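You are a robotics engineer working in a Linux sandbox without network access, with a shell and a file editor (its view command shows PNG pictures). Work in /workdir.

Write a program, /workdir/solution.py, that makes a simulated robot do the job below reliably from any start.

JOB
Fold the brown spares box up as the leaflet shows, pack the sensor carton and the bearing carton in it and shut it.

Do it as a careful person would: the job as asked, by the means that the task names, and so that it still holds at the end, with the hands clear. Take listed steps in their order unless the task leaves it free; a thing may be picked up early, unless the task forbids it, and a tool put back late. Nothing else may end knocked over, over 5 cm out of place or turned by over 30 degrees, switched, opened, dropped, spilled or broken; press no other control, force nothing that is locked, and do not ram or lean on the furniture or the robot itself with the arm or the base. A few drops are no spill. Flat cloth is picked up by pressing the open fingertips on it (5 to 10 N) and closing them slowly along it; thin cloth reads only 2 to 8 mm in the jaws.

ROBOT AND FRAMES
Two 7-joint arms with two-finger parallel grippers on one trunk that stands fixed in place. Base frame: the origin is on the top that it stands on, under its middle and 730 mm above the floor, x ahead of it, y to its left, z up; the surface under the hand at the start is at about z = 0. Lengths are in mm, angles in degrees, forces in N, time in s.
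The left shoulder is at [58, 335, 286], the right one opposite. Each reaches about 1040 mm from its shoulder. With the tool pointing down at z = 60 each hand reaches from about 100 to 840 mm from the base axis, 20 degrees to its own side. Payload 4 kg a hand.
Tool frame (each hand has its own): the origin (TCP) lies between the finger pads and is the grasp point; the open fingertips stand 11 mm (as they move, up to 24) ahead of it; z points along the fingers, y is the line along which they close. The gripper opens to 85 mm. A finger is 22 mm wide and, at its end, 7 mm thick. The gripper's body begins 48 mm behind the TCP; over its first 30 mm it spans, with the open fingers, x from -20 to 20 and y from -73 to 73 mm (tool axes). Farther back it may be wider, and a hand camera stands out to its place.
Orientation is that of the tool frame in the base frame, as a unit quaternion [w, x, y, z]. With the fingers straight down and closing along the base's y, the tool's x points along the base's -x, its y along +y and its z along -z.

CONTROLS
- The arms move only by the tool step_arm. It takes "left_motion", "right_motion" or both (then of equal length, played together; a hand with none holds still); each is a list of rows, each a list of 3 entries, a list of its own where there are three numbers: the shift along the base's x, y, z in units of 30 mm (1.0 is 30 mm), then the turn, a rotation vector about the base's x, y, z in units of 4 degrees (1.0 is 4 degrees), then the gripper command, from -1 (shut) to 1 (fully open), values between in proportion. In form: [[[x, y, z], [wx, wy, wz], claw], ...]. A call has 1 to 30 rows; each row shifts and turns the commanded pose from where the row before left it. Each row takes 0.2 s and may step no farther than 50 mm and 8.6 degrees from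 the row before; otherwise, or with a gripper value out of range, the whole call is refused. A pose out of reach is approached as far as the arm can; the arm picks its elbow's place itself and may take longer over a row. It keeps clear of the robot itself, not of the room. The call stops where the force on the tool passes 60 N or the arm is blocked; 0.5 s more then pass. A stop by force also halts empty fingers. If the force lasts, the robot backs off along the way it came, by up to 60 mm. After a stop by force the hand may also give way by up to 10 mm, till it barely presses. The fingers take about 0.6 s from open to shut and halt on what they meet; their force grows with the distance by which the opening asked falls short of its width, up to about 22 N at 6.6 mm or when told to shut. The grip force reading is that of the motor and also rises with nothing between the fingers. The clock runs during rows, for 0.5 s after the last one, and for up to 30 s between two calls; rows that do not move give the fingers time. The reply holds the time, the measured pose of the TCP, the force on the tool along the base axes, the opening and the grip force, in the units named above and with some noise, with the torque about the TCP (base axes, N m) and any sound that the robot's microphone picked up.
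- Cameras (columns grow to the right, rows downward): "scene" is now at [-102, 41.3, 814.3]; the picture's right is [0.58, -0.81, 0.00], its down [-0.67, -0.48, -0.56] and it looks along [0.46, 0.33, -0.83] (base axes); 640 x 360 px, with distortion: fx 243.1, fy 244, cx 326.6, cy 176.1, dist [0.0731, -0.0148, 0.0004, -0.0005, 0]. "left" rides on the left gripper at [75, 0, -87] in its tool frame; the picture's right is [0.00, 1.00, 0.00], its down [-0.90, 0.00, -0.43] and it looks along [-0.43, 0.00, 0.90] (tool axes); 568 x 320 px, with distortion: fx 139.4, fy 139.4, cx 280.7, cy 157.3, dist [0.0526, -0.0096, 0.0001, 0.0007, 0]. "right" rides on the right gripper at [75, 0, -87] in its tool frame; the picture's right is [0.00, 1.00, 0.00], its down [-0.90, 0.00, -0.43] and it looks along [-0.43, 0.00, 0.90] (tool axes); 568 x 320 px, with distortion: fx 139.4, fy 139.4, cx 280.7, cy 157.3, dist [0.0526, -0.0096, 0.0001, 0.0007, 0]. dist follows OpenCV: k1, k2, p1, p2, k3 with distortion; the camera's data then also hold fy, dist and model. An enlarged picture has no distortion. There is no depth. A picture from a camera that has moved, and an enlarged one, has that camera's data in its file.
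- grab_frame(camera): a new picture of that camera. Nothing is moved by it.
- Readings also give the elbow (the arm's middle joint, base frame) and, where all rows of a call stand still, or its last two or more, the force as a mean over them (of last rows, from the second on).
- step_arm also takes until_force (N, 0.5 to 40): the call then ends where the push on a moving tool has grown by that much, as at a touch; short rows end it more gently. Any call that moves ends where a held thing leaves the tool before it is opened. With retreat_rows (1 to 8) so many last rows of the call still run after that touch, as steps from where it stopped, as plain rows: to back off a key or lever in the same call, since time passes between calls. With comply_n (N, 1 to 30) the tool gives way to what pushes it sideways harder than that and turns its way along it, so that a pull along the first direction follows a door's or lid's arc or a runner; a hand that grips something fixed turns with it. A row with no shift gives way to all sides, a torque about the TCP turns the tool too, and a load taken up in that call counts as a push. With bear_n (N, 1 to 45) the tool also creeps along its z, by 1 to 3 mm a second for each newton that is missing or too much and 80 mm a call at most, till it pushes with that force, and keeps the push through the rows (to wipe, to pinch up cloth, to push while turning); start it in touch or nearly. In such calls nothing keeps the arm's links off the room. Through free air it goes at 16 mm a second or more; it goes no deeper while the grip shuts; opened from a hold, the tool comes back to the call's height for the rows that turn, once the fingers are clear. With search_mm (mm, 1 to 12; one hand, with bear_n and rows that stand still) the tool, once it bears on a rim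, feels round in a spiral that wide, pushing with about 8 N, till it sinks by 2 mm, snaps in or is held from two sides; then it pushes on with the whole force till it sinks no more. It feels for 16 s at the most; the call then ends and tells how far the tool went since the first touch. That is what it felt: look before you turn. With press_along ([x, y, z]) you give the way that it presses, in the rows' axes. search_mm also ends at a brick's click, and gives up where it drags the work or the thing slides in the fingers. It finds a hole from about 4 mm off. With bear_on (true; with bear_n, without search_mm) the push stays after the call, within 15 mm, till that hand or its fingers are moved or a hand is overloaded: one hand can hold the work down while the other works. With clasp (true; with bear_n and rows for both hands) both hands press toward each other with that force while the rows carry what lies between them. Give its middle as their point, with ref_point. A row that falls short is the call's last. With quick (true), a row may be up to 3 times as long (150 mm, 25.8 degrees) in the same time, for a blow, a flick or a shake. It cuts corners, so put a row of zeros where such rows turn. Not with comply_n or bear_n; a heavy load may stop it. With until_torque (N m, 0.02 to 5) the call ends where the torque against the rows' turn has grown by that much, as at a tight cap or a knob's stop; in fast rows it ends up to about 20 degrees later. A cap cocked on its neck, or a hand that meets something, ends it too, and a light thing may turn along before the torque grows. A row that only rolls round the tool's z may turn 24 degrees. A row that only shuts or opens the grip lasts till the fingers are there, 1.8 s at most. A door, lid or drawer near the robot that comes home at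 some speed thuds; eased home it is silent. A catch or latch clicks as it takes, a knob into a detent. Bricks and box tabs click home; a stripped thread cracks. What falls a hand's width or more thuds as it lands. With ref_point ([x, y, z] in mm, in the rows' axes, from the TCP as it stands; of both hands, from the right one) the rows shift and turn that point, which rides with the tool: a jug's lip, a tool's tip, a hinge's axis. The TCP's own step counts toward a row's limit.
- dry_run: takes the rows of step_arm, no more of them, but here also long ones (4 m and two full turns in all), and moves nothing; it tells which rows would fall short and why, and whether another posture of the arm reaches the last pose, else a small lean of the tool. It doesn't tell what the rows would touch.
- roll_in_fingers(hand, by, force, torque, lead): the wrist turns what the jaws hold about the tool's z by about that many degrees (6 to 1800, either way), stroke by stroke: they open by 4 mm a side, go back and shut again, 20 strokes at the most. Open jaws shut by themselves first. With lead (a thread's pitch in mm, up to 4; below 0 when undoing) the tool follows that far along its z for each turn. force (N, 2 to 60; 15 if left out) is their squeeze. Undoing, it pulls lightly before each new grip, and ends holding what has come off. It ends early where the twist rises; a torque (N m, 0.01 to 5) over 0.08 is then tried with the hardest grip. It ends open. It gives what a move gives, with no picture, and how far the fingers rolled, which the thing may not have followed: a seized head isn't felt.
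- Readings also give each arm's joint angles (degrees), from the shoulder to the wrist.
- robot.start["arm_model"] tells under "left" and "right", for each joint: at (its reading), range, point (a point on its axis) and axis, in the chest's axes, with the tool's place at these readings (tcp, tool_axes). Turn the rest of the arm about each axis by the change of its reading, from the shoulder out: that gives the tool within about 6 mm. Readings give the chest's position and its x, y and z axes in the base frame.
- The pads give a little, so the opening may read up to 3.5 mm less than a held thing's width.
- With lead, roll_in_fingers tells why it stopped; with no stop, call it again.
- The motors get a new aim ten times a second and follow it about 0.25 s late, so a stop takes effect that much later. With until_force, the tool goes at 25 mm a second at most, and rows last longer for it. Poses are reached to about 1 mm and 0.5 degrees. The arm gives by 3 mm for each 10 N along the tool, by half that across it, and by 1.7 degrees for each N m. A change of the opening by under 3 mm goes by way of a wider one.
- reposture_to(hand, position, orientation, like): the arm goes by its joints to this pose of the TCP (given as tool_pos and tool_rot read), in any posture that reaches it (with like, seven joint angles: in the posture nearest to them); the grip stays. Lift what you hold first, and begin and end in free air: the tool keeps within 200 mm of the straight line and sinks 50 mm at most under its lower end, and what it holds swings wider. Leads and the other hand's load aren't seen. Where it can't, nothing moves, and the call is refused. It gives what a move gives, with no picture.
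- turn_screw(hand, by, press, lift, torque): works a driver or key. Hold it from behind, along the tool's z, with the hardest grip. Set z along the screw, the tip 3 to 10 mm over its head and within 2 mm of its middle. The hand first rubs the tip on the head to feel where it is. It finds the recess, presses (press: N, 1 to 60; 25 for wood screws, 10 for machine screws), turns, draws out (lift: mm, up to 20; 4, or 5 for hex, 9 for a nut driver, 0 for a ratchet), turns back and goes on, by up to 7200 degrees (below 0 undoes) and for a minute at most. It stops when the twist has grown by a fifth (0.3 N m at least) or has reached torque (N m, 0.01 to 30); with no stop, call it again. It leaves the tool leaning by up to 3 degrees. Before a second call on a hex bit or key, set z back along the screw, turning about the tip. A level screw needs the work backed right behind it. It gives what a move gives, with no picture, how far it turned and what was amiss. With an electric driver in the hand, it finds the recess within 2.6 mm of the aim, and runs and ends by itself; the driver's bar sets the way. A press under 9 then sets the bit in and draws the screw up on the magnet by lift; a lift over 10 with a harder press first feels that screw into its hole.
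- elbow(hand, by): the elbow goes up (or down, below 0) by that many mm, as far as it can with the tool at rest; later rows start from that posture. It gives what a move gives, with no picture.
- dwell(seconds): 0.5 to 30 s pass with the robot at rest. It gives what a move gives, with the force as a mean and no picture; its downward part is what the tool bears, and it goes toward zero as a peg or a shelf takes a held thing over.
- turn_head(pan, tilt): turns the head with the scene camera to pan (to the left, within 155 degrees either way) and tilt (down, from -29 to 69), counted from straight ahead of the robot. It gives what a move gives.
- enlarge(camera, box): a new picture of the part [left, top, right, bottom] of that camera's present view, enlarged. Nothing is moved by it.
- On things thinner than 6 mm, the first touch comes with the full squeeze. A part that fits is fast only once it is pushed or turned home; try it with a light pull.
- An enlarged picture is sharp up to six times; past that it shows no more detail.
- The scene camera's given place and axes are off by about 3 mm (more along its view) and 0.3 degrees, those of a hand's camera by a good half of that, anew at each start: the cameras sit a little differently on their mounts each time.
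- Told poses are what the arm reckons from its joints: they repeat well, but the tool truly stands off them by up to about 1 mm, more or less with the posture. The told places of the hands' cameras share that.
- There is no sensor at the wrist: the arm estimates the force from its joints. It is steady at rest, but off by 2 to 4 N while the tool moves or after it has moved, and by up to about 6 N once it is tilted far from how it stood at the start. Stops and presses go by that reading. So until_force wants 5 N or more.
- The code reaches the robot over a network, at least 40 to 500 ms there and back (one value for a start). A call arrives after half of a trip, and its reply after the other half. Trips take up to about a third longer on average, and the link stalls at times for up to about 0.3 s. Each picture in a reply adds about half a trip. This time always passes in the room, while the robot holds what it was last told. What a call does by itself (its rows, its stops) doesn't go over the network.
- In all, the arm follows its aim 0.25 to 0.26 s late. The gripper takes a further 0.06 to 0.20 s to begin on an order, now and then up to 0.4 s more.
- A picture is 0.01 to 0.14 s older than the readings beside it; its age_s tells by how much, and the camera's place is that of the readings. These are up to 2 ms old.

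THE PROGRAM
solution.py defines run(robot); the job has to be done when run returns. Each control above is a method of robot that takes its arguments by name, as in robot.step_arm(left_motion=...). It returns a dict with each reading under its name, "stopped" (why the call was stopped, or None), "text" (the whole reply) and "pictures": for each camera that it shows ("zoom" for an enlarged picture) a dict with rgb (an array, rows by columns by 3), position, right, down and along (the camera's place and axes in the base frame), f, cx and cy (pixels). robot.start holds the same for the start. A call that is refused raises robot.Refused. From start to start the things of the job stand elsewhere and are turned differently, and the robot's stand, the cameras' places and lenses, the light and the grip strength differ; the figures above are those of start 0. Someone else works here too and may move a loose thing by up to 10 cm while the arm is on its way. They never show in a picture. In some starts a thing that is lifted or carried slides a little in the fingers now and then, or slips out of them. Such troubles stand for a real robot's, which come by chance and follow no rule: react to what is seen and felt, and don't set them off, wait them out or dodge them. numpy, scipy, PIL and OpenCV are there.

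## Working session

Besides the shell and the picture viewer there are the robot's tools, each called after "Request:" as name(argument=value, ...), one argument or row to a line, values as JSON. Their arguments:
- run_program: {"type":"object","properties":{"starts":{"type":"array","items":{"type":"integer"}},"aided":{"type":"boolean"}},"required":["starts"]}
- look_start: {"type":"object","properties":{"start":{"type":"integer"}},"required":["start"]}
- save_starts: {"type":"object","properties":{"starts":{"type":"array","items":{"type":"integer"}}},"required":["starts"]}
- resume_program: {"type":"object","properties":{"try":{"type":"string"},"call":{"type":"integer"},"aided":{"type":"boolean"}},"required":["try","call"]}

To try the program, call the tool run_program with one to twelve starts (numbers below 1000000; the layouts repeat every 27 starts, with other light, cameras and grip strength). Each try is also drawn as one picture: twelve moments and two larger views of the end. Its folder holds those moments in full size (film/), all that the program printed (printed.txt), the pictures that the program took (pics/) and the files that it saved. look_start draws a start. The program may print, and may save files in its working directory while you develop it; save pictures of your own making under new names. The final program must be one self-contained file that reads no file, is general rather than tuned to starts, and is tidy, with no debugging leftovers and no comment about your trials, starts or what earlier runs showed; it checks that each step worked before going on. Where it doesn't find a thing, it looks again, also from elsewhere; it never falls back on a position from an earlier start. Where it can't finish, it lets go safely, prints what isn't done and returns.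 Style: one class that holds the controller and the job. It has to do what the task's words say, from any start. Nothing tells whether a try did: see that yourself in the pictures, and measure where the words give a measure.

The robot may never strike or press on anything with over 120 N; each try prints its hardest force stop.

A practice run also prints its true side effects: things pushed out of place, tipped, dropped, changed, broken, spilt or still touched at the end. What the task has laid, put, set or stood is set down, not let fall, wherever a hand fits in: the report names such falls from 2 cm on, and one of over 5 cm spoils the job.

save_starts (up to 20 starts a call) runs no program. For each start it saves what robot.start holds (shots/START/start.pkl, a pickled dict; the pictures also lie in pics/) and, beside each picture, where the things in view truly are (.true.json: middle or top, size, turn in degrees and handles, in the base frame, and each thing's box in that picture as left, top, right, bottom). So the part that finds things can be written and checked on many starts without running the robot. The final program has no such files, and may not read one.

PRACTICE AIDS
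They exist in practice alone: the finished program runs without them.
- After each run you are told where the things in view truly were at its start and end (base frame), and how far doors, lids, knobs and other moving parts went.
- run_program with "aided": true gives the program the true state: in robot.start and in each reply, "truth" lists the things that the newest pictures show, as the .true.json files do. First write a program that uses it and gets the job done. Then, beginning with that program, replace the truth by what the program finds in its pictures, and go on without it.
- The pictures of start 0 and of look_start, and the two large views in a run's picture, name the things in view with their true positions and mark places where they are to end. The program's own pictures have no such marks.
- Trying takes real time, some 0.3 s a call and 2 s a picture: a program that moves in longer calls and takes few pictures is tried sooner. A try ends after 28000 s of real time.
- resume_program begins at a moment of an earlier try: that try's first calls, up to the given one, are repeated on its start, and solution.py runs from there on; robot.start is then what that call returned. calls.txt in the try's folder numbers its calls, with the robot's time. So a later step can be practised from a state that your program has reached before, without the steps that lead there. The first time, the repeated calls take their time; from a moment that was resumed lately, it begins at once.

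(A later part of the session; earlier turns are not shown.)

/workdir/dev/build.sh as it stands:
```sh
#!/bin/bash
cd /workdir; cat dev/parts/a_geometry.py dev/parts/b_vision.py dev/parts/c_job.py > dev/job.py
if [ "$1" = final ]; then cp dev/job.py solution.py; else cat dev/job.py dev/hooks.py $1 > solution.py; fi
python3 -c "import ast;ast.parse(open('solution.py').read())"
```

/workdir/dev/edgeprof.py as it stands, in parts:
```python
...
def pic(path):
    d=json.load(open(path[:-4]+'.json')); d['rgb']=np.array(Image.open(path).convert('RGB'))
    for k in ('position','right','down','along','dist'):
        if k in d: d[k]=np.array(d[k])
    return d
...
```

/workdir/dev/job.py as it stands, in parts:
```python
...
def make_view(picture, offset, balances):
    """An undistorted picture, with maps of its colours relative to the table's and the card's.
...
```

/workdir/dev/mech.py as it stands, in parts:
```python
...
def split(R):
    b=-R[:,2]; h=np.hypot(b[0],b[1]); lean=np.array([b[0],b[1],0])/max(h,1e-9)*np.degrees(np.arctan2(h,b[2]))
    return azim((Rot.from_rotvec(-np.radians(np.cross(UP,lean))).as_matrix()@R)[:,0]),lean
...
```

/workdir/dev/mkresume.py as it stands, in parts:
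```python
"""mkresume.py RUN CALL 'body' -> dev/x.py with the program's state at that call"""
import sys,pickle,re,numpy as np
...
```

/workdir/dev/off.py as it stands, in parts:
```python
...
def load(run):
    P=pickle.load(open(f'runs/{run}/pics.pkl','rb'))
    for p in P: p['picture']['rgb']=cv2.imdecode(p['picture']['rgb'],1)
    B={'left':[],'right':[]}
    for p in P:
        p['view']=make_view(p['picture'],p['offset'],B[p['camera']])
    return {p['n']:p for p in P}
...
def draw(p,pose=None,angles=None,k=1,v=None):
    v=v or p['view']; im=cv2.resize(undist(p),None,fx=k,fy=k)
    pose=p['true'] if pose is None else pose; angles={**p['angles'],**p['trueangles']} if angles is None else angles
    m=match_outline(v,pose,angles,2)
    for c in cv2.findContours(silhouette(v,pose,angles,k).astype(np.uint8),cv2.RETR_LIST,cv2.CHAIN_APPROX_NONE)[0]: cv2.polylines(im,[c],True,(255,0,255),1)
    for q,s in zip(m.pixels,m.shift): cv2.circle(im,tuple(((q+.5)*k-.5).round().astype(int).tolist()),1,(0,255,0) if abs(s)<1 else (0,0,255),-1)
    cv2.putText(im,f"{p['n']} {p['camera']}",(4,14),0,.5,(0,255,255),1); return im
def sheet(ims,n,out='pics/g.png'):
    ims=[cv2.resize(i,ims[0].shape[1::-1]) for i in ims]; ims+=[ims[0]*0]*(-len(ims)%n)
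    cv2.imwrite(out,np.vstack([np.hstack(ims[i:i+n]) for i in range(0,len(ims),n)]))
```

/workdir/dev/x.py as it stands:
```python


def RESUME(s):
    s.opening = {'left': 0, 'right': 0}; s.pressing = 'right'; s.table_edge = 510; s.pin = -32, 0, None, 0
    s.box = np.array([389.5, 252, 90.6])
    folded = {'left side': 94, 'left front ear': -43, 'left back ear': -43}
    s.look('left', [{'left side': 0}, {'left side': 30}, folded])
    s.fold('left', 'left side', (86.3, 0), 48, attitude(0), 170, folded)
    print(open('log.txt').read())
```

Request:
resume_program(
  try="060_start116",
  call=82,
  aided=true,
)

```text
start 116: the program ran to its end; ended at 139 s after 9 calls; force stops 1, the hardest at 60 N; side effects: none; picture: runs/063_start116/film.png
truly, at the start (base frame, mm): brown spares box middle [385.0, 344.0, 2.0], turned -173.0 degrees; sensor carton middle [445.0, 574.0, 10.0], turned 24.0 degrees; brown spares box inside top [385.0, 342.0, 3.0], turned -173.0 degrees; bearing carton middle [247.0, 550.0, 10.0], turned 144.0 degrees; brown spares box left front ear middle [483.0, 449.0, 2.0], turned to -0.0 degrees (shut 90.0, open 0.0); brown spares box inner wall middle [367.0, 486.0, 2.0], turned to 0.0 degrees (shut 90.0, open 0.0); brown spares box wall top middle [371.0, 460.0, 2.0], turned to -0.0 degrees (shut 90.0, open 0.0); brown spares box front wall middle [374.0, 433.0, 2.0], turned to -0.0 degrees (shut 90.0, open 0.0); brown spares box left side middle [494.0, 357.0, 2.0], turned to -0.0 degrees (shut 90.0, open 0.0); brown spares box lid flap middle [416.0, 90.0, 2.0], turned to 0.0 degrees (shut 90.0, open 0.0); brown spares box right lid wing middle [308.0, 155.0, 2.0], turned to 0.0 degrees (shut 90.0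, open 0.0); brown spares box lid middle [406.0, 170.0, 2.0], turned to -0.0 degrees (shut 90.0, open 0.0); brown spares box left lid wing middle [505.0, 179.0, 2.0], turned to 0.0 degrees (shut 90.0, open 0.0); brown spares box right front ear middle [264.0, 422.0, 2.0], turned to -0.0 degrees (shut 90.0, open 0.0); brown spares box back wall middle [396.0, 254.0, 2.0], turned to -0.0 degrees (shut 90.0, open 0.0); brown spares box left back ear middle [505.0, 268.0, 2.0], turned to 0.0 degrees (shut 90.0, open 0.0)
truly, at the end (base frame, mm): brown spares box middle [389.0, 175.0, 2.0], turned 90.0 degrees; sensor carton middle [445.0, 574.0, 10.0], turned 24.0 degrees; brown spares box inside top [387.0, 175.0, 3.0], turned 90.0 degrees; bearing carton middle [247.0, 550.0, 10.0], turned 144.0 degrees; brown spares box right back ear middle [299.0, 283.0, 10.0], turned to 0.5 degrees (shut 90.0, open 0.0); brown spares box right side middle [389.0, 283.0, 10.0], turned to 20.5 degrees (shut 90.0, open 0.0); brown spares box right lid wing middle [211.0, 275.0, 2.0], turned to 0.5 degrees (shut 90.0, open 0.0); brown spares box right front ear middle [481.0, 283.0, 10.0], turned to 0.1 degrees (shut 90.0, open 0.0); brown spares box back wall middle [298.0, 175.0, 2.0], turned to 0.0 degrees (shut 90.0, open 0.0); brown spares box left back ear middle [299.0, 65.0, 2.0], turned to 0.4 degrees (shut 90.0, open 0.0); orange t-shirt middle [315.0, -152.0, 13.0], its own corners (two of the hem, then the upper outer ends) [[484.0, 13.0, 15.0], [492.0, -327.0, 8.0], [273.0, -280.0, 1.0], [175.0, 36.0, 5.0]], the middle of its top edge [212.0, -244.0, 2.0], 55% lying open; brown spares box lid middle [213.0, 175.0, 2.0], turned to -0.0 degrees (shut 90.0, open 0.0);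 brown spares box left side middle [388.0, 65.0, 2.0], turned to 1.1 degrees (shut 90.0, open 0.0); brown spares box front wall middle [479.0, 175.0, 2.0], turned to 0.2 degrees (shut 90.0, open 0.0); brown spares box left lid wing middle [210.0, 76.0, 2.0], turned to 1.1 degrees (shut 90.0, open 0.0); brown spares box wall top middle [506.0, 175.0, 2.0], turned to 0.6 degrees (shut 90.0, open 0.0)
truly, parts that move: brown spares box left front ear turns from 90 (shut) to 0 (open) degrees: -0 at the start, -0 to 0.2 on the way, 0.2 at the end; brown spares box inner wall turns from 90 (shut) to 0 (open) degrees: 0 at the start, 0 to 0 on the way, -0 at the end; brown spares box wall top turns from 90 (shut) to 0 (open) degrees: -0 at the start, -0 to 0.6 on the way, 0.6 at the end; brown spares box front wall turns from 90 (shut) to 0 (open) degrees: -0 at the start, -0 to 0.2 on the way, 0.2 at the end; brown spares box left side turns from 90 (shut) to 0 (open) degrees: -0 at the start, -0 to 1.2 on the way, 1.1 at the end; brown spares box lid flap turns from 90 (shut) to 0 (open) degrees: 0 at the start, 0 to 0 on the way, 0 at the end; brown spares box right lid wing turns from 90 (shut) to 0 (open) degrees: 0 at the start, 0 to 0.5 on the way, 0.5 at the end; brown spares box lid turns from 90 (shut) to 0 (open) degrees: -0 at the start, -0 to -0 on the way, -0 at the end
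Traceback (most recent call last):
  File "solution.py", line 1301, in run
    (globals().get('RESUME') or Dev.run)(job)
    ~~~~~~~~~~~~~~~~~~~~~~~~~~~~~~~~~~~~^^^^^
  File "solution.py", line 1314, in RESUME
    s.fold('left', 'left side', (86.3, 0), 48, attitude(0), 170, folded)
    ~~~~~~^^^^^^^^^^^^^^^^^^^^^^^^^^^^^^^^^^^^^^^^^^^^^^^^^^^^^^^^^^^^^^
  File "solution.py", line 1289, in wrapped
    r = method(self, *a, **k)
  File "solution.py", line 855, in fold
    self.keep_hold()
    ~~~~~~~~~~~~~~^^
  File "solution.py", line 772, in keep_hold
    self.look(hand)
    ~~~~~~~~~^^^^^^
  File "solution.py", line 663, in look
    raise RuntimeError('the box is not where it should be, or not in the shape it should have')
RuntimeError: the box is not where it should be, or not in the shape it should have

END 138.6 LS=20 @[388.6 174.8  89.8] t0
```

```bash
cd /workdir && cat runs/063_start116/log.txt | head -20 | cut -c1-200; python3 - <<'EOF'
exec(open('dev/off.py').read())
P=load('063_start116')
sheet([draw(p,k=1) for p in P.values()],2)
EOF
```

```text
   2  131s    fit left FAILED  | LS=20 @[388.8 174.8  90. ] t0
   2  131s    fit left err [ 0.2 -2.4  0.3] share 0.80 {'LS': 30} | LS=20 @[388.8 174.8  90. ] t0
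   5  136s    fit right FAILED  | LS=20 @[388.6 174.8  89.8] t0
   5  136s    fit right FAILED  | LS=20 @[388.6 174.8  89.8] t0
   7  137s    fit right FAILED  | LS=20 @[388.6 174.8  89.8] t0
   7  137s    fit right FAILED  | LS=20 @[388.6 174.8  89.8] t0
   9  139s    fit right FAILED  | LS=20 @[388.6 174.8  89.8] t0
   9  139s    fit right FAILED  | LS=20 @[388.6 174.8  89.8] t0
   9  139s Traceback (most recent call last):
  File "solution.py", line 1301, in run
    (globals().get('RESUME') or Dev.run)(job)
    ~~~~~~~~~~~~~~~~~~~~~~~~~~~~~~~~~~~~^^^^^
  File "solution.py", line 1314, in RESUME
    s.fold('left', 'left side', (86.3, 0), 48, attitude(0), 170, folded)
    ~~~~~~^^^^^^^^^^^^^^^^^^^^^^^^^^^^^^^^^^^^^^^^^^^^^^^^^^^^^^^^^^^^^^
  File "solution.py", line 1289, in wrapped
    r = method(self, *a, **k)
  File "solution.py", line 855, in fold
    self.keep_hold()
    ~~~~~~~~~~~~~~^^
```

View /workdir/pics/g.png

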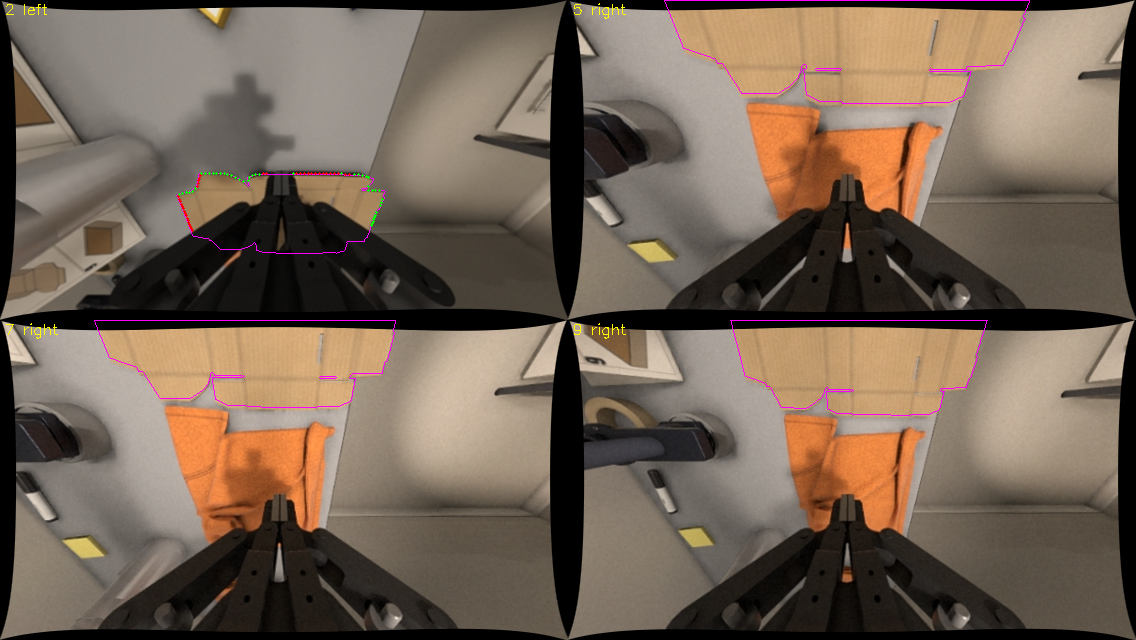

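```bash
cd /workdir && cat > dev/balances.py <<'EOF'
__name__='x'
exec(open('dev/edgeprof.py').read())
def balances(run,last=10**6):
    B={'left':[],'right':[]}
    for f in sorted(glob.glob(f'runs/{run}/pics/*.png')):
        n,cam=f.split('/')[-1][:-4].split('_')
        if cam in B and 0<int(n)<=last: make_view(pic(f),np.zeros(3),B[cam])
    return {h:[tuple(round(float(x),3) for x in b) for b in B[h]] for h in B}
EOF
python3 - <<'EOF'
exec(open('dev/balances.py').read())
print(balances('063_start116')['right'])
B=balances('060_start116',90); print(B['right'])
s=open('dev/x.py').read().replace("    s.box = np","    s.balances = %r\n    s.box = np"%B)
open('dev/x.py','w').write(s)
EOF
dev/build.sh dev/x.py
```

```text
[(0.555, 1.055, 0.059), (0.555, 1.055, 0.058), (0.565, 1.065, 0.058)]
[(0.105, 0.555, -0.003), (0.105, 0.555, -0.002), (0.105, 0.565, -0.002), (0.105, 0.555, -0.003), (0.105, 0.555, -0.003), (0.105, 0.555, -0.003), (0.105, 0.555, -0.003), (0.105, 0.575, -0.003), (0.105, 0.575, -0.003), (0.105, 0.575, -0.002), (0.105, 0.565, -0.003)]
```

Request:
resume_program(
  try="060_start116",
  call=82,
  aided=true,
)

```text
start 116: the program ran to its end; ended at 163 s after 20 calls; force stops 0; side effects: spares is still touched; picture: runs/064_start116/film.png
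truly, at the start (base frame, mm): brown spares box middle [385.0, 344.0, 2.0], turned -173.0 degrees; sensor carton middle [445.0, 574.0, 10.0], turned 24.0 degrees; brown spares box inside top [385.0, 342.0, 3.0], turned -173.0 degrees; bearing carton middle [247.0, 550.0, 10.0], turned 144.0 degrees; brown spares box left front ear middle [483.0, 449.0, 2.0], turned to -0.0 degrees (shut 90.0, open 0.0); brown spares box inner wall middle [367.0, 486.0, 2.0], turned to 0.0 degrees (shut 90.0, open 0.0); brown spares box wall top middle [371.0, 460.0, 2.0], turned to -0.0 degrees (shut 90.0, open 0.0); brown spares box front wall middle [374.0, 433.0, 2.0], turned to -0.0 degrees (shut 90.0, open 0.0); brown spares box left side middle [494.0, 357.0, 2.0], turned to -0.0 degrees (shut 90.0, open 0.0); brown spares box lid flap middle [416.0, 90.0, 2.0], turned to 0.0 degrees (shut 90.0, open 0.0); brown spares box right lid wing middle [308.0, 155.0, 2.0], turned to 0.0 degrees (shut 90.0, open 0.0); brown spares box lid middle [406.0, 170.0, 2.0], turned to -0.0 degrees (shut 90.0, open 0.0); brown spares box left lid wing middle [505.0, 179.0, 2.0], turned to 0.0 degrees (shut 90.0, open 0.0); brown spares box right front ear middle [264.0, 422.0, 2.0], turned to -0.0 degrees (shut 90.0, open 0.0); brown spares box back wall middle [396.0, 254.0, 2.0], turned to -0.0 degrees (shut 90.0, open 0.0); brown spares box left back ear middle [505.0, 268.0, 2.0], turned to 0.0 degrees (shut 90.0, open 0.0)
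truly, at the end (base frame, mm): brown spares box middle [390.0, 176.0, 2.0], turned 90.0 degrees; sensor carton middle [445.0, 574.0, 10.0], turned 24.0 degrees; brown spares box inside top [388.0, 176.0, 3.0], turned 90.0 degrees; brown spares box left side middle [390.0, 66.0, 2.0], turned to 1.1 degrees (shut 90.0, open 0.0); brown spares box front wall middle [480.0, 176.0, 2.0], turned to 0.1 degrees (shut 90.0, open 0.0); brown spares box back wall middle [300.0, 176.0, 2.0], turned to 0.1 degrees (shut 90.0, open 0.0); brown spares box left front ear middle [482.0, 66.0, 2.0], turned to 0.2 degrees (shut 90.0, open 0.0); brown spares box left back ear middle [300.0, 66.0, 2.0], turned to 0.3 degrees (shut 90.0, open 0.0); brown spares box wall top middle [507.0, 176.0, 2.0], turned to 0.6 degrees (shut 90.0, open 0.0); brown spares box right back ear middle [307.0, 279.0, 26.0], turned to -42.0 degrees (shut 90.0, open 0.0); brown spares box right side middle [390.0, 261.0, 25.0], turned to 93.5 degrees (shut 90.0, open 0.0); brown spares box inner wall middle [534.0, 176.0, 2.0], turned to -0.0 degrees (shut 90.0, open 0.0); brown spares box right front ear middle [475.0, 280.0, 26.0], turned to -42.0 degrees (shut 90.0, open 0.0); brown spares box lid middle [215.0, 176.0, 2.0], turned to -0.0 degrees (shut 90.0, open 0.0); brown spares box left lid wing middle [212.0, 77.0, 2.0], turned to 1.0 degrees (shut 90.0, open 0.0); brown spares box right lid wing middle [212.0, 276.0, 2.0], turned to 0.5 degrees (shut 90.0, open 0.0)
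truly, parts that move: brown spares box left front ear turns from 90 (shut) to 0 (open) degrees: -0 at the start, -0 to 0.2 on the way, 0.2 at the end; brown spares box inner wall turns from 90 (shut) to 0 (open) degrees: 0 at the start, 0 to 0 on the way, -0 at the end; brown spares box wall top turns from 90 (shut) to 0 (open) degrees: -0 at the start, -0 to 0.6 on the way, 0.6 at the end; brown spares box front wall turns from 90 (shut) to 0 (open) degrees: -0 at the start, -0 to 0.2 on the way, 0.1 at the end; brown spares box left side turns from 90 (shut) to 0 (open) degrees: -0 at the start, -0 to 1.1 on the way, 1.1 at the end; brown spares box lid flap turns from 90 (shut) to 0 (open) degrees: 0 at the start, 0 to 0 on the way, 0 at the end; brown spares box right lid wing turns from 90 (shut) to 0 (open) degrees: 0 at the start, 0 to 0.5 on the way, 0.5 at the end; brown spares box lid turns from 90 (shut) to 0 (open) degrees: -0 at the start, -0 to -0 on the way, -0 at the end
   2  131s    fit left FAILED  | LS=20 @[388.8 174.8  90. ] t0
   2  131s    fit left err [-0.1 -2.9  0.2] share 0.78 {'LS': 30} | LS=20 @[388.8 174.8  90. ] t0
   5  136s    fit right err [-4.5  1.   0.1] share 0.94  | LS=20 @[388.6 174.8  89.8] t0
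   7  137s    fit left err [-1.4 -2.5  0.2] share 0.79  | LS=20 @[388.6 174.8  89.8] t0
  11  141s    fit left err [-1.  -3.1  0.2] share 0.77  | LS=20 @[389.  175.2  90. ] t0
  11  141s hold right -32 0 . 0 -> None l:F[ 0.8  1.4 -2. ] w0.0 r:F[-5.7 -6.3 27.1] w0.0 | LS=20 @[389.  175.2  90. ] t0
  18  161s sweep left . . 48 . 170 -> None l:F[ 0.8  0.2 -0.5] w0.0 r:F[-5.  -5.8 26.8] w0.0 | LS=94 LFE=-42 LBE=-42 @[390.  175.8  90. ] t0
  20  163s    fit left err [-1.6 -1.9 -0.1] share 0.74 {'LS': 94, 'LFE': -43, 'LBE': -43} | LS=94 LFE=-42 LBE=-42 @[390.  175.8  90. ] t0
  20  163s fold left left side . 48 . 170 . -> None l:F[ 0.9  1.9 -0.8] w0.0 r:F[-4.7 -5.6 26.9] w0.0 | LS=94 LFE=-42 LBE=-42 @[390.  175.8  90. ] t0

END 162.7 LS=94 LFE=-42 LBE=-42 @[390.  175.8  90. ] t0
```

```bash
cd /workdir && dev/build.sh final && cp -r dev/parts dev/parts_065 && cp solution.py dev/solution_065.py && awk 'length>120' solution.py
```

```text
(no output)
```

Request:
run_program(
  starts=[121,122,124,125,126,127,128,129,130,131,132,143],
)

```text
start 121: the program ran to its end; ended at 621 s after 341 calls; force stops 0; side effects: none; picture: runs/065_start121/film.png
truly, at the start (base frame, mm): brown spares box middle [341.0, 329.0, 2.0], turned 73.0 degrees; sensor carton middle [368.0, 504.0, 10.0], turned -68.0 degrees; brown spares box inside top [340.0, 329.0, 3.0], turned 73.0 degrees; bearing carton middle [264.0, 516.0, 10.0], turned 160.0 degrees; brown spares box right side middle [374.0, 434.0, 2.0], turned to -0.0 degrees (shut 90.0, open 0.0); brown spares box left front ear middle [397.0, 196.0, 2.0], turned to -0.0 degrees (shut 90.0, open 0.0); brown spares box right front ear middle [462.0, 406.0, 2.0], turned to -0.0 degrees (shut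 90.0, open 0.0); brown spares box right back ear middle [289.0, 461.0, 2.0], turned to 0.0 degrees (shut 90.0, open 0.0); orange t-shirt middle [265.0, -202.0, 13.0], its own corners (two of the hem, then the upper outer ends) [[434.0, -37.0, 16.0], [442.0, -377.0, 8.0], [223.0, -330.0, 1.0], [125.0, -14.0, 5.0]], the middle of its top edge [162.0, -294.0, 2.0], 55% lying open; brown spares box left side middle [309.0, 224.0, 2.0], turned to 0.0 degrees (shut 90.0, open 0.0); brown spares box front wall middle [428.0, 302.0, 2.0], turned to -0.0 degrees (shut 90.0, open 0.0); brown spares box back wall middle [255.0, 356.0, 2.0], turned to -0.0 degrees (shut 90.0, open 0.0); brown spares box wall top middle [453.0, 294.0, 2.0], turned to -0.0 degrees (shut 90.0, open 0.0); brown spares box inner wall middle [479.0, 286.0, 2.0], turned to -0.0 degrees (shut 90.0, open 0.0); brown spares box right lid wing middle [201.0, 477.0, 2.0], turned to 0.0 degrees (shut 90.0, open 0.0); brown spares box lid middle [174.0, 381.0, 2.0], turned to -0.0 degrees (shut 90.0, open 0.0)
truly, at the end (base frame, mm): brown spares box middle [390.0, 256.0, 2.0], turned 106.0 degrees; sensor carton middle [411.0, 261.0, 13.0], turned -75.0 degrees; brown spares box inside top [388.0, 255.0, 3.0], turned 106.0 degrees; bearing carton middle [360.0, 249.0, 13.0], turned 105.0 degrees; brown spares box right lid wing middle [364.0, 330.0, 30.0], turned to 100.6 degrees (shut 90.0, open 0.0); brown spares box right side middle [366.0, 339.0, 25.0], turned to 90.8 degrees (shut 90.0, open 0.0); brown spares box right back ear middle [312.0, 296.0, 25.0], turned to 89.4 degrees (shut 90.0, open 0.0); brown spares box lid middle [383.0, 254.0, 48.0], turned to 93.4 degrees (shut 90.0, open 0.0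); brown spares box back wall middle [324.0, 237.0, 25.0], turned to 87.4 degrees (shut 90.0, open 0.0); brown spares box wall top middle [451.0, 273.0, 49.0], turned to 87.1 degrees (shut 90.0, open 0.0); brown spares box lid flap middle [443.0, 271.0, 28.0], turned to 86.2 degrees (shut 90.0, open 0.0); brown spares box inner wall middle [447.0, 272.0, 26.0], turned to 92.0 degrees (shut 90.0, open 0.0); brown spares box front wall middle [454.0, 274.0, 25.0], turned to 89.4 degrees (shut 90.0, open 0.0); brown spares box left lid wing middle [407.0, 177.0, 30.0], turned to 96.4 degrees (shut 90.0, open 0.0); brown spares box left side middle [413.0, 172.0, 25.0], turned to 89.3 degrees (shut 90.0, open 0.0); brown spares box left back ear middle [345.0, 180.0, 25.0], turned to 89.4 degrees (shut 90.0, open 0.0)
truly, parts that move: brown spares box right side turns from 90 (shut) to 0 (open) degrees: -0 at the start, -0 to 160.1 on the way, 90.8 at the end; brown spares box left front ear turns from 90 (shut) to 0 (open) degrees: -0 at the start, -73.4 to 143.8 on the way, 89.6 at the end; brown spares box right front ear turns from 90 (shut) to 0 (open) degrees: -0 at the start, -76.2 to 140.5 on the way, 89.6 at the end; brown spares box right back ear turns from 90 (shut) to 0 (open) degrees: 0 at the start, -76.2 to 155.8 on the way, 89.4 at the end; brown spares box left side turns from 90 (shut) to 0 (open) degrees: 0 at the start, 0 to 159.2 on the way, 89.3 at the end; brown spares box front wall turns from 90 (shut) to 0 (open) degrees: -0 at the start, -0 to 90.7 on the way, 89.4 at the end; brown spares box back wall turns from 90 (shut) to 0 (open) degrees: -0 at the start, -0.2 to 90.6 on the way, 87.4 at the end; brown spares box wall top turns from 90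 (shut) to 0 (open) degrees: -0 at the start, -1.2 to 98.7 on the way, 87.1 at the end
The box is folded, packed and shut.

start 122: the program ran to its end; ended at 684 s after 354 calls; force stops 0; side effects: none; picture: runs/065_start122/film.png
truly, at the start (base frame, mm): brown spares box middle [289.0, 302.0, 2.0], turned 69.0 degrees; sensor carton middle [373.0, 486.0, 10.0], turned 73.0 degrees; brown spares box inside top [287.0, 303.0, 3.0], turned 69.0 degrees; bearing carton middle [228.0, 516.0, 10.0], turned -27.0 degrees; brown spares box left front ear middle [337.0, 167.0, 2.0], turned to -0.0 degrees (shut 90.0, open 0.0); brown spares box left side middle [250.0, 199.0, 2.0], turned to 0.0 degrees (shut 90.0, open 0.0); blue plug middle [199.0, 685.0, 6.0], turned -90.0 degrees; brown spares box right side middle [328.0, 405.0, 2.0], turned to 0.0 degrees (shut 90.0, open 0.0); orange t-shirt middle [265.0, -202.0, 13.0], its own corners (two of the hem, then the upper outer ends) [[434.0, -37.0, 16.0], [442.0, -377.0, 8.0], [223.0, -330.0, 1.0], [125.0, -14.0, 5.0]], the middle of its top edge [162.0, -294.0, 2.0], 55% lying open; brown spares box inner wall middle [424.0, 252.0, 2.0], turned to 0.0 degrees (shut 90.0, open 0.0); brown spares box right front ear middle [414.0, 373.0, 2.0], turned to -0.0 degrees (shut 90.0, open 0.0); brown spares box wall top middle [399.0, 261.0, 2.0], turned to -0.0 degrees (shut 90.0, open 0.0); brown spares box front wall middle [374.0, 271.0, 2.0], turned to -0.0 degrees (shut 90.0, open 0.0); brown spares box right back ear middle [244.0, 437.0, 2.0], turned to 0.0 degrees (shut 90.0, open 0.0); yellow plug middle [154.0, 695.0, 6.0], turned -90.0 degrees; brown spares box left back ear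 middle [166.0, 231.0, 2.0], turned to 0.0 degrees (shut 90.0, open 0.0)
truly, at the end (base frame, mm): brown spares box middle [389.0, 257.0, 2.0], turned 106.0 degrees; sensor carton middle [412.0, 263.0, 13.0], turned 105.0 degrees; brown spares box inside top [387.0, 257.0, 3.0], turned 106.0 degrees; bearing carton middle [364.0, 249.0, 13.0], turned -75.0 degrees; brown spares box right lid wing middle [364.0, 332.0, 31.0], turned to 101.0 degrees (shut 90.0, open 0.0); brown spares box right side middle [366.0, 341.0, 25.0], turned to 90.3 degrees (shut 90.0, open 0.0); brown spares box right back ear middle [312.0, 298.0, 25.0], turned to 89.4 degrees (shut 90.0, open 0.0); brown spares box lid middle [382.0, 256.0, 48.0], turned to 93.0 degrees (shut 90.0, open 0.0); brown spares box back wall middle [324.0, 239.0, 25.0], turned to 87.4 degrees (shut 90.0, open 0.0); brown spares box wall top middle [450.0, 275.0, 49.0], turned to 86.4 degrees (shut 90.0, open 0.0); brown spares box lid flap middle [442.0, 272.0, 28.0], turned to 86.6 degrees (shut 90.0, open 0.0); brown spares box inner wall middle [447.0, 274.0, 26.0], turned to 92.7 degrees (shut 90.0, open 0.0); brown spares box front wall middle [453.0, 276.0, 25.0], turned to 89.4 degrees (shut 90.0, open 0.0); brown spares box left lid wing middle [407.0, 179.0, 31.0], turned to 96.5 degrees (shut 90.0, open 0.0); brown spares box left side middle [413.0, 174.0, 25.0], turned to 89.3 degrees (shut 90.0, open 0.0); brown spares box left back ear middle [344.0, 182.0, 25.0], turned to 89.4 degrees (shut 90.0, open 0.0)
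truly, parts that move: brown spares box left front ear turns from 90 (shut) to 0 (open) degrees: -0 at the start, -74 to 151 on the way, 89.6 at the end; brown spares box left side turns from 90 (shut) to 0 (open) degrees: 0 at the start, 0 to 159.4 on the way, 89.3 at the end; brown spares box right side turns from 90 (shut) to 0 (open) degrees: 0 at the start, 0 to 160 on the way, 90.3 at the end; brown spares box inner wall turns from 90 (shut) to 0 (open) degrees: 0 at the start, -0.5 to 108.5 on the way, 92.7 at the end; brown spares box right front ear turns from 90 (shut) to 0 (open) degrees: -0 at the start, -75.8 to 141.1 on the way, 89.6 at the end; brown spares box wall top turns from 90 (shut) to 0 (open) degrees: -0 at the start, -0.6 to 98.5 on the way, 86.4 at the end; brown spares box front wall turns from 90 (shut) to 0 (open) degrees: -0 at the start, -0 to 90.6 on the way, 89.4 at the end; brown spares box right back ear turns from 90 (shut) to 0 (open) degrees: 0 at the start, -75.8 to 150.9 on the way, 89.4 at the end
The box is folded, packed and shut.

start 124: the program ran to its end; ended at 723 s after 334 calls; force stops 0; side effects: none; picture: runs/065_start124/film.png
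truly, at the start (base frame, mm): brown spares box middle [274.0, 430.0, 2.0], turned 97.0 degrees; sensor carton middle [383.0, 605.0, 10.0], turned 125.0 degrees; brown spares box inside top [273.0, 430.0, 3.0], turned 97.0 degrees; bearing carton middle [154.0, 602.0, 10.0], turned -9.0 degrees; green plug middle [64.0, 791.0, 6.0], turned -90.0 degrees; grey plug middle [109.0, 782.0, 6.0], turned 90.0 degrees; yellow plug middle [154.0, 795.0, 6.0], turned -90.0 degrees; orange t-shirt middle [265.0, -102.0, 13.0], its own corners (two of the hem, then the upper outer ends) [[434.0, 63.0, 16.0], [442.0, -277.0, 8.0], [223.0, -230.0, 1.0], [125.0, 86.0, 5.0]], the middle of its top edge [162.0, -194.0, 2.0], 55% lying open; blue plug middle [199.0, 785.0, 6.0], turned -90.0 degrees; wiring chart middle [-194.0, 985.0, 133.0], turned 90.0 degrees; brown spares box right back ear middle [173.0, 529.0, 2.0], turned to 0.0 degrees (shut 90.0, open 0.0); brown spares box right lid wing middle [86.0, 509.0, 2.0], turned to 0.0 degrees (shut 90.0, open 0.0); brown spares box left front ear middle [379.0, 332.0, 2.0], turned to -0.0 degrees (shut 90.0, open 0.0); brown spares box left side middle [287.0, 321.0, 2.0], turned to 0.0 degrees (shut 90.0, open 0.0); brown spares box right side middle [262.0, 540.0, 2.0], turned to 0.0 degrees (shut 90.0, open 0.0); brown spares box left back ear middle [198.0, 311.0, 2.0], turned to 0.0 degrees (shut 90.0, open 0.0)
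truly, at the end (base frame, mm): brown spares box middle [388.0, 256.0, 2.0], turned 106.0 degrees; sensor carton middle [410.0, 263.0, 13.0], turned 105.0 degrees; brown spares box inside top [386.0, 256.0, 3.0], turned 106.0 degrees; bearing carton middle [359.0, 249.0, 13.0], turned -75.0 degrees; brown spares box right lid wing middle [362.0, 331.0, 30.0], turned to 101.1 degrees (shut 90.0, open 0.0); brown spares box right side middle [364.0, 339.0, 25.0], turned to 90.3 degrees (shut 90.0, open 0.0); brown spares box right back ear middle [310.0, 296.0, 25.0], turned to 89.4 degrees (shut 90.0, open 0.0); brown spares box lid middle [381.0, 254.0, 48.0], turned to 93.4 degrees (shut 90.0, open 0.0); brown spares box back wall middle [323.0, 238.0, 25.0], turned to 87.4 degrees (shut 90.0, open 0.0); brown spares box wall top middle [449.0, 274.0, 49.0], turned to 89.8 degrees (shut 90.0, open 0.0); brown spares box lid flap middle [441.0, 272.0, 28.0], turned to 86.3 degrees (shut 90.0, open 0.0); brown spares box inner wall middle [445.0, 273.0, 25.0], turned to 89.3 degrees (shut 90.0, open 0.0); brown spares box front wall middle [452.0, 275.0, 25.0], turned to 89.4 degrees (shut 90.0, open 0.0); brown spares box left lid wing middle [405.0, 178.0, 30.0], turned to 96.9 degrees (shut 90.0, open 0.0); brown spares box left side middle [412.0, 173.0, 25.0], turned to 89.3 degrees (shut 90.0, open 0.0); brown spares box left back ear middle [343.0, 181.0, 25.0], turned to 89.4 degrees (shut 90.0, open 0.0)
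truly, parts that move: brown spares box right back ear turns from 90 (shut) to 0 (open) degrees: 0 at the start, -74.9 to 153 on the way, 89.4 at the end; brown spares box right lid wing turns from 90 (shut) to 0 (open) degrees: 0 at the start, 0 to 172 on the way, 101.1 at the end; brown spares box left front ear turns from 90 (shut) to 0 (open) degrees: -0 at the start, -74.3 to 147.8 on the way, 89.6 at the end; brown spares box left side turns from 90 (shut) to 0 (open) degrees: 0 at the start, -0.1 to 159.5 on the way, 89.3 at the end; brown spares box right side turns from 90 (shut) to 0 (open) degrees: 0 at the start, 0 to 159.7 on the way, 90.3 at the end; brown spares box left back ear turns from 90 (shut) to 0 (open) degrees: 0 at the start, -74.3 to 142.4 on the way, 89.4 at the end; brown spares box front wall turns from 90 (shut) to 0 (open) degrees: -0 at the start, -0 to 90.6 on the way, 89.4 at the end; brown spares box wall top turns from 90 (shut) to 0 (open) degrees: -0 at the start, -0.9 to 98.5 on the way, 89.8 at the end
The box is folded, packed and shut.

start 125: the program ran to its end; ended at 661 s after 357 calls; force stops 0; side effects: none; picture: runs/065_start125/film.png
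truly, at the start (base frame, mm): brown spares box middle [236.0, 316.0, 2.0], turned 129.0 degrees; sensor carton middle [392.0, 507.0, 10.0], turned 113.0 degrees; brown spares box inside top [235.0, 315.0, 3.0], turned 129.0 degrees; bearing carton middle [184.0, 515.0, 10.0], turned 55.0 degrees; green plug middle [64.0, 691.0, 6.0], turned -90.0 degrees; grey plug middle [109.0, 682.0, 6.0], turned 90.0 degrees; yellow plug middle [154.0, 695.0, 6.0], turned -90.0 degrees; blue plug middle [199.0, 685.0, 6.0], turned -90.0 degrees; wiring chart middle [-195.0, 885.0, 133.0], turned 90.0 degrees; brown spares box left back ear middle [235.0, 174.0, 2.0], turned to 0.0 degrees (shut 90.0, open 0.0); brown spares box left side middle [305.0, 231.0, 2.0], turned to 0.0 degrees (shut 90.0, open 0.0); brown spares box left lid wing middle [160.0, 127.0, 2.0], turned to 0.0 degrees (shut 90.0, open 0.0); brown spares box left front ear middle [377.0, 289.0, 2.0], turned to -0.0 degrees (shut 90.0, open 0.0); orange t-shirt middle [265.0, -202.0, 13.0], its own corners (two of the hem, then the upper outer ends) [[434.0, -37.0, 16.0], [442.0, -377.0, 8.0], [223.0, -330.0, 1.0], [125.0, -14.0, 5.0]], the middle of its top edge [162.0, -294.0, 2.0], 55% lying open; brown spares box back wall middle [166.0, 259.0, 2.0], turned to -0.0 degrees (shut 90.0, open 0.0); brown spares box lid middle [100.0, 206.0, 2.0], turned to -0.0 degrees (shut 90.0, open 0.0)
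truly, at the end (base frame, mm): brown spares box middle [389.0, 257.0, 2.0], turned 106.0 degrees; sensor carton middle [412.0, 262.0, 13.0], turned 106.0 degrees; brown spares box inside top [388.0, 256.0, 3.0], turned 106.0 degrees; bearing carton middle [364.0, 250.0, 13.0], turned 105.0 degrees; brown spares box right lid wing middle [363.0, 331.0, 31.0], turned to 100.8 degrees (shut 90.0, open 0.0); brown spares box right side middle [365.0, 339.0, 25.0], turned to 91.0 degrees (shut 90.0, open 0.0); brown spares box right back ear middle [312.0, 296.0, 25.0], turned to 89.5 degrees (shut 90.0, open 0.0); brown spares box lid middle [383.0, 255.0, 48.0], turned to 93.0 degrees (shut 90.0, open 0.0); brown spares box back wall middle [324.0, 238.0, 25.0], turned to 87.4 degrees (shut 90.0, open 0.0); brown spares box wall top middle [450.0, 274.0, 49.0], turned to 86.4 degrees (shut 90.0, open 0.0); brown spares box lid flap middle [442.0, 272.0, 28.0], turned to 86.6 degrees (shut 90.0, open 0.0); brown spares box inner wall middle [447.0, 273.0, 26.0], turned to 92.8 degrees (shut 90.0, open 0.0); brown spares box front wall middle [454.0, 275.0, 25.0], turned to 89.4 degrees (shut 90.0, open 0.0); brown spares box left lid wing middle [407.0, 179.0, 31.0], turned to 96.9 degrees (shut 90.0, open 0.0); brown spares box left side middle [413.0, 173.0, 25.0], turned to 89.3 degrees (shut 90.0, open 0.0); brown spares box left back ear middle [345.0, 181.0, 25.0], turned to 89.4 degrees (shut 90.0, open 0.0)
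truly, parts that move: brown spares box left back ear turns from 90 (shut) to 0 (open) degrees: 0 at the start, -73 to 144.2 on the way, 89.4 at the end; brown spares box left side turns from 90 (shut) to 0 (open) degrees: 0 at the start, 0 to 159.1 on the way, 89.3 at the end; brown spares box left lid wing turns from 90 (shut) to 0 (open) degrees: 0 at the start, 0 to 172 on the way, 96.9 at the end; brown spares box left front ear turns from 90 (shut) to 0 (open) degrees: -0 at the start, -73 to 141.1 on the way, 89.6 at the end; brown spares box back wall turns from 90 (shut) to 0 (open) degrees: -0 at the start, -0.2 to 90.6 on the way, 87.4 at the end; brown spares box lid turns from 90 (shut) to 0 (open) degrees: -0 at the start, -1.7 to 93 on the way, 93 at the end; brown spares box inner wall turns from 90 (shut) to 0 (open) degrees: 0 at the start, -0.2 to 109.1 on the way, 92.8 at the end; brown spares box right front ear turns from 90 (shut) to 0 (open) degrees: -0 at the start, -74.7 to 142.3 on the way, 89.6 at the end
The box is folded, packed and shut.

start 126: the program ran to its end; ended at 843 s after 374 calls; force stops 1, the hardest at 60 N; side effects: none; picture: runs/065_start126/film.png
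truly, at the start (base frame, mm): brown spares box middle [233.0, 321.0, 2.0], turned -140.0 degrees; sensor carton middle [351.0, 516.0, 10.0], turned -11.0 degrees; brown spares box inside top [234.0, 320.0, 3.0], turned -140.0 degrees; bearing carton middle [177.0, 593.0, 10.0], turned 30.0 degrees; green plug middle [64.0, 791.0, 6.0], turned -90.0 degrees; grey plug middle [109.0, 782.0, 6.0], turned 90.0 degrees; yellow plug middle [154.0, 795.0, 6.0], turned -90.0 degrees; blue plug middle [199.0, 785.0, 6.0], turned -90.0 degrees; brown spares box lid flap middle [398.0, 126.0, 2.0], turned to 0.0 degrees (shut 90.0, open 0.0); wiring chart middle [-195.0, 985.0, 133.0], turned 90.0 degrees; orange t-shirt middle [265.0, -102.0, 13.0], its own corners (two of the hem, then the upper outer ends) [[434.0, 64.0, 16.0], [442.0, -277.0, 8.0], [223.0, -230.0, 1.0], [125.0, 86.0, 5.0]], the middle of its top edge [162.0, -194.0, 2.0], 55% lying open; brown spares box right lid wing middle [272.0, 121.0, 2.0], turned to 0.0 degrees (shut 90.0, open 0.0); brown spares box lid middle [346.0, 187.0, 2.0], turned to -0.0 degrees (shut 90.0, open 0.0); brown spares box right back ear middle [207.0, 181.0, 2.0], turned to 0.0 degrees (shut 90.0, open 0.0); brown spares box left lid wing middle [424.0, 249.0, 2.0], turned to 0.0 degrees (shut 90.0, open 0.0); brown spares box back wall middle [291.0, 252.0, 2.0], turned to -0.0 degrees (shut 90.0, open 0.0)
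truly, at the end (base frame, mm): brown spares box middle [388.0, 258.0, 2.0], turned 105.0 degrees; sensor carton middle [415.0, 263.0, 13.0], turned -76.0 degrees; brown spares box inside top [386.0, 258.0, 3.0], turned 105.0 degrees; bearing carton middle [365.0, 251.0, 13.0], turned -75.0 degrees; brown spares box right lid wing middle [363.0, 333.0, 30.0], turned to 101.3 degrees (shut 90.0, open 0.0); brown spares box right side middle [365.0, 341.0, 25.0], turned to 91.1 degrees (shut 90.0, open 0.0); brown spares box right back ear middle [311.0, 299.0, 24.0], turned to 89.5 degrees (shut 90.0, open 0.0); brown spares box lid middle [381.0, 257.0, 47.0], turned to 93.6 degrees (shut 90.0, open 0.0); brown spares box back wall middle [322.0, 241.0, 25.0], turned to 87.4 degrees (shut 90.0, open 0.0); brown spares box wall top middle [449.0, 275.0, 49.0], turned to 87.5 degrees (shut 90.0, open 0.0); brown spares box lid flap middle [441.0, 273.0, 27.0], turned to 86.1 degrees (shut 90.0, open 0.0); brown spares box inner wall middle [445.0, 274.0, 26.0], turned to 91.6 degrees (shut 90.0, open 0.0); brown spares box front wall middle [452.0, 276.0, 25.0], turned to 89.4 degrees (shut 90.0, open 0.0); brown spares box left lid wing middle [404.0, 180.0, 30.0], turned to 97.0 degrees (shut 90.0, open 0.0); brown spares box left side middle [410.0, 175.0, 25.0], turned to 90.0 degrees (shut 90.0, open 0.0); brown spares box left back ear middle [342.0, 184.0, 25.0], turned to 89.4 degrees (shut 90.0, open 0.0)
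truly, parts that move: brown spares box lid flap turns from 90 (shut) to 0 (open) degrees: 0 at the start, 0 to 110.7 on the way, 86.1 at the end; brown spares box right lid wing turns from 90 (shut) to 0 (open) degrees: 0 at the start, 0 to 172 on the way, 101.3 at the end; brown spares box lid turns from 90 (shut) to 0 (open) degrees: -0 at the start, -1.7 to 93.6 on the way, 93.6 at the end; brown spares box right back ear turns from 90 (shut) to 0 (open) degrees: 0 at the start, -75.4 to 154.3 on the way, 89.5 at the end; brown spares box left lid wing turns from 90 (shut) to 0 (open) degrees: 0 at the start, 0 to 172 on the way, 97 at the end; brown spares box back wall turns from 90 (shut) to 0 (open) degrees: -0 at the start, -0.3 to 90.6 on the way, 87.4 at the end; brown spares box left front ear turns from 90 (shut) to 0 (open) degrees: -0 at the start, -73.8 to 142.7 on the way, 89.6 at the end; brown spares box left side turns from 90 (shut) to 0 (open) degrees: 0 at the start, 0 to 159.3 on the way, 90 at the end
The box is folded, packed and shut.

start 127: the program ran to its end; ended at 722 s after 346 calls; force stops 0; side effects: none; picture: runs/065_start127/film.png
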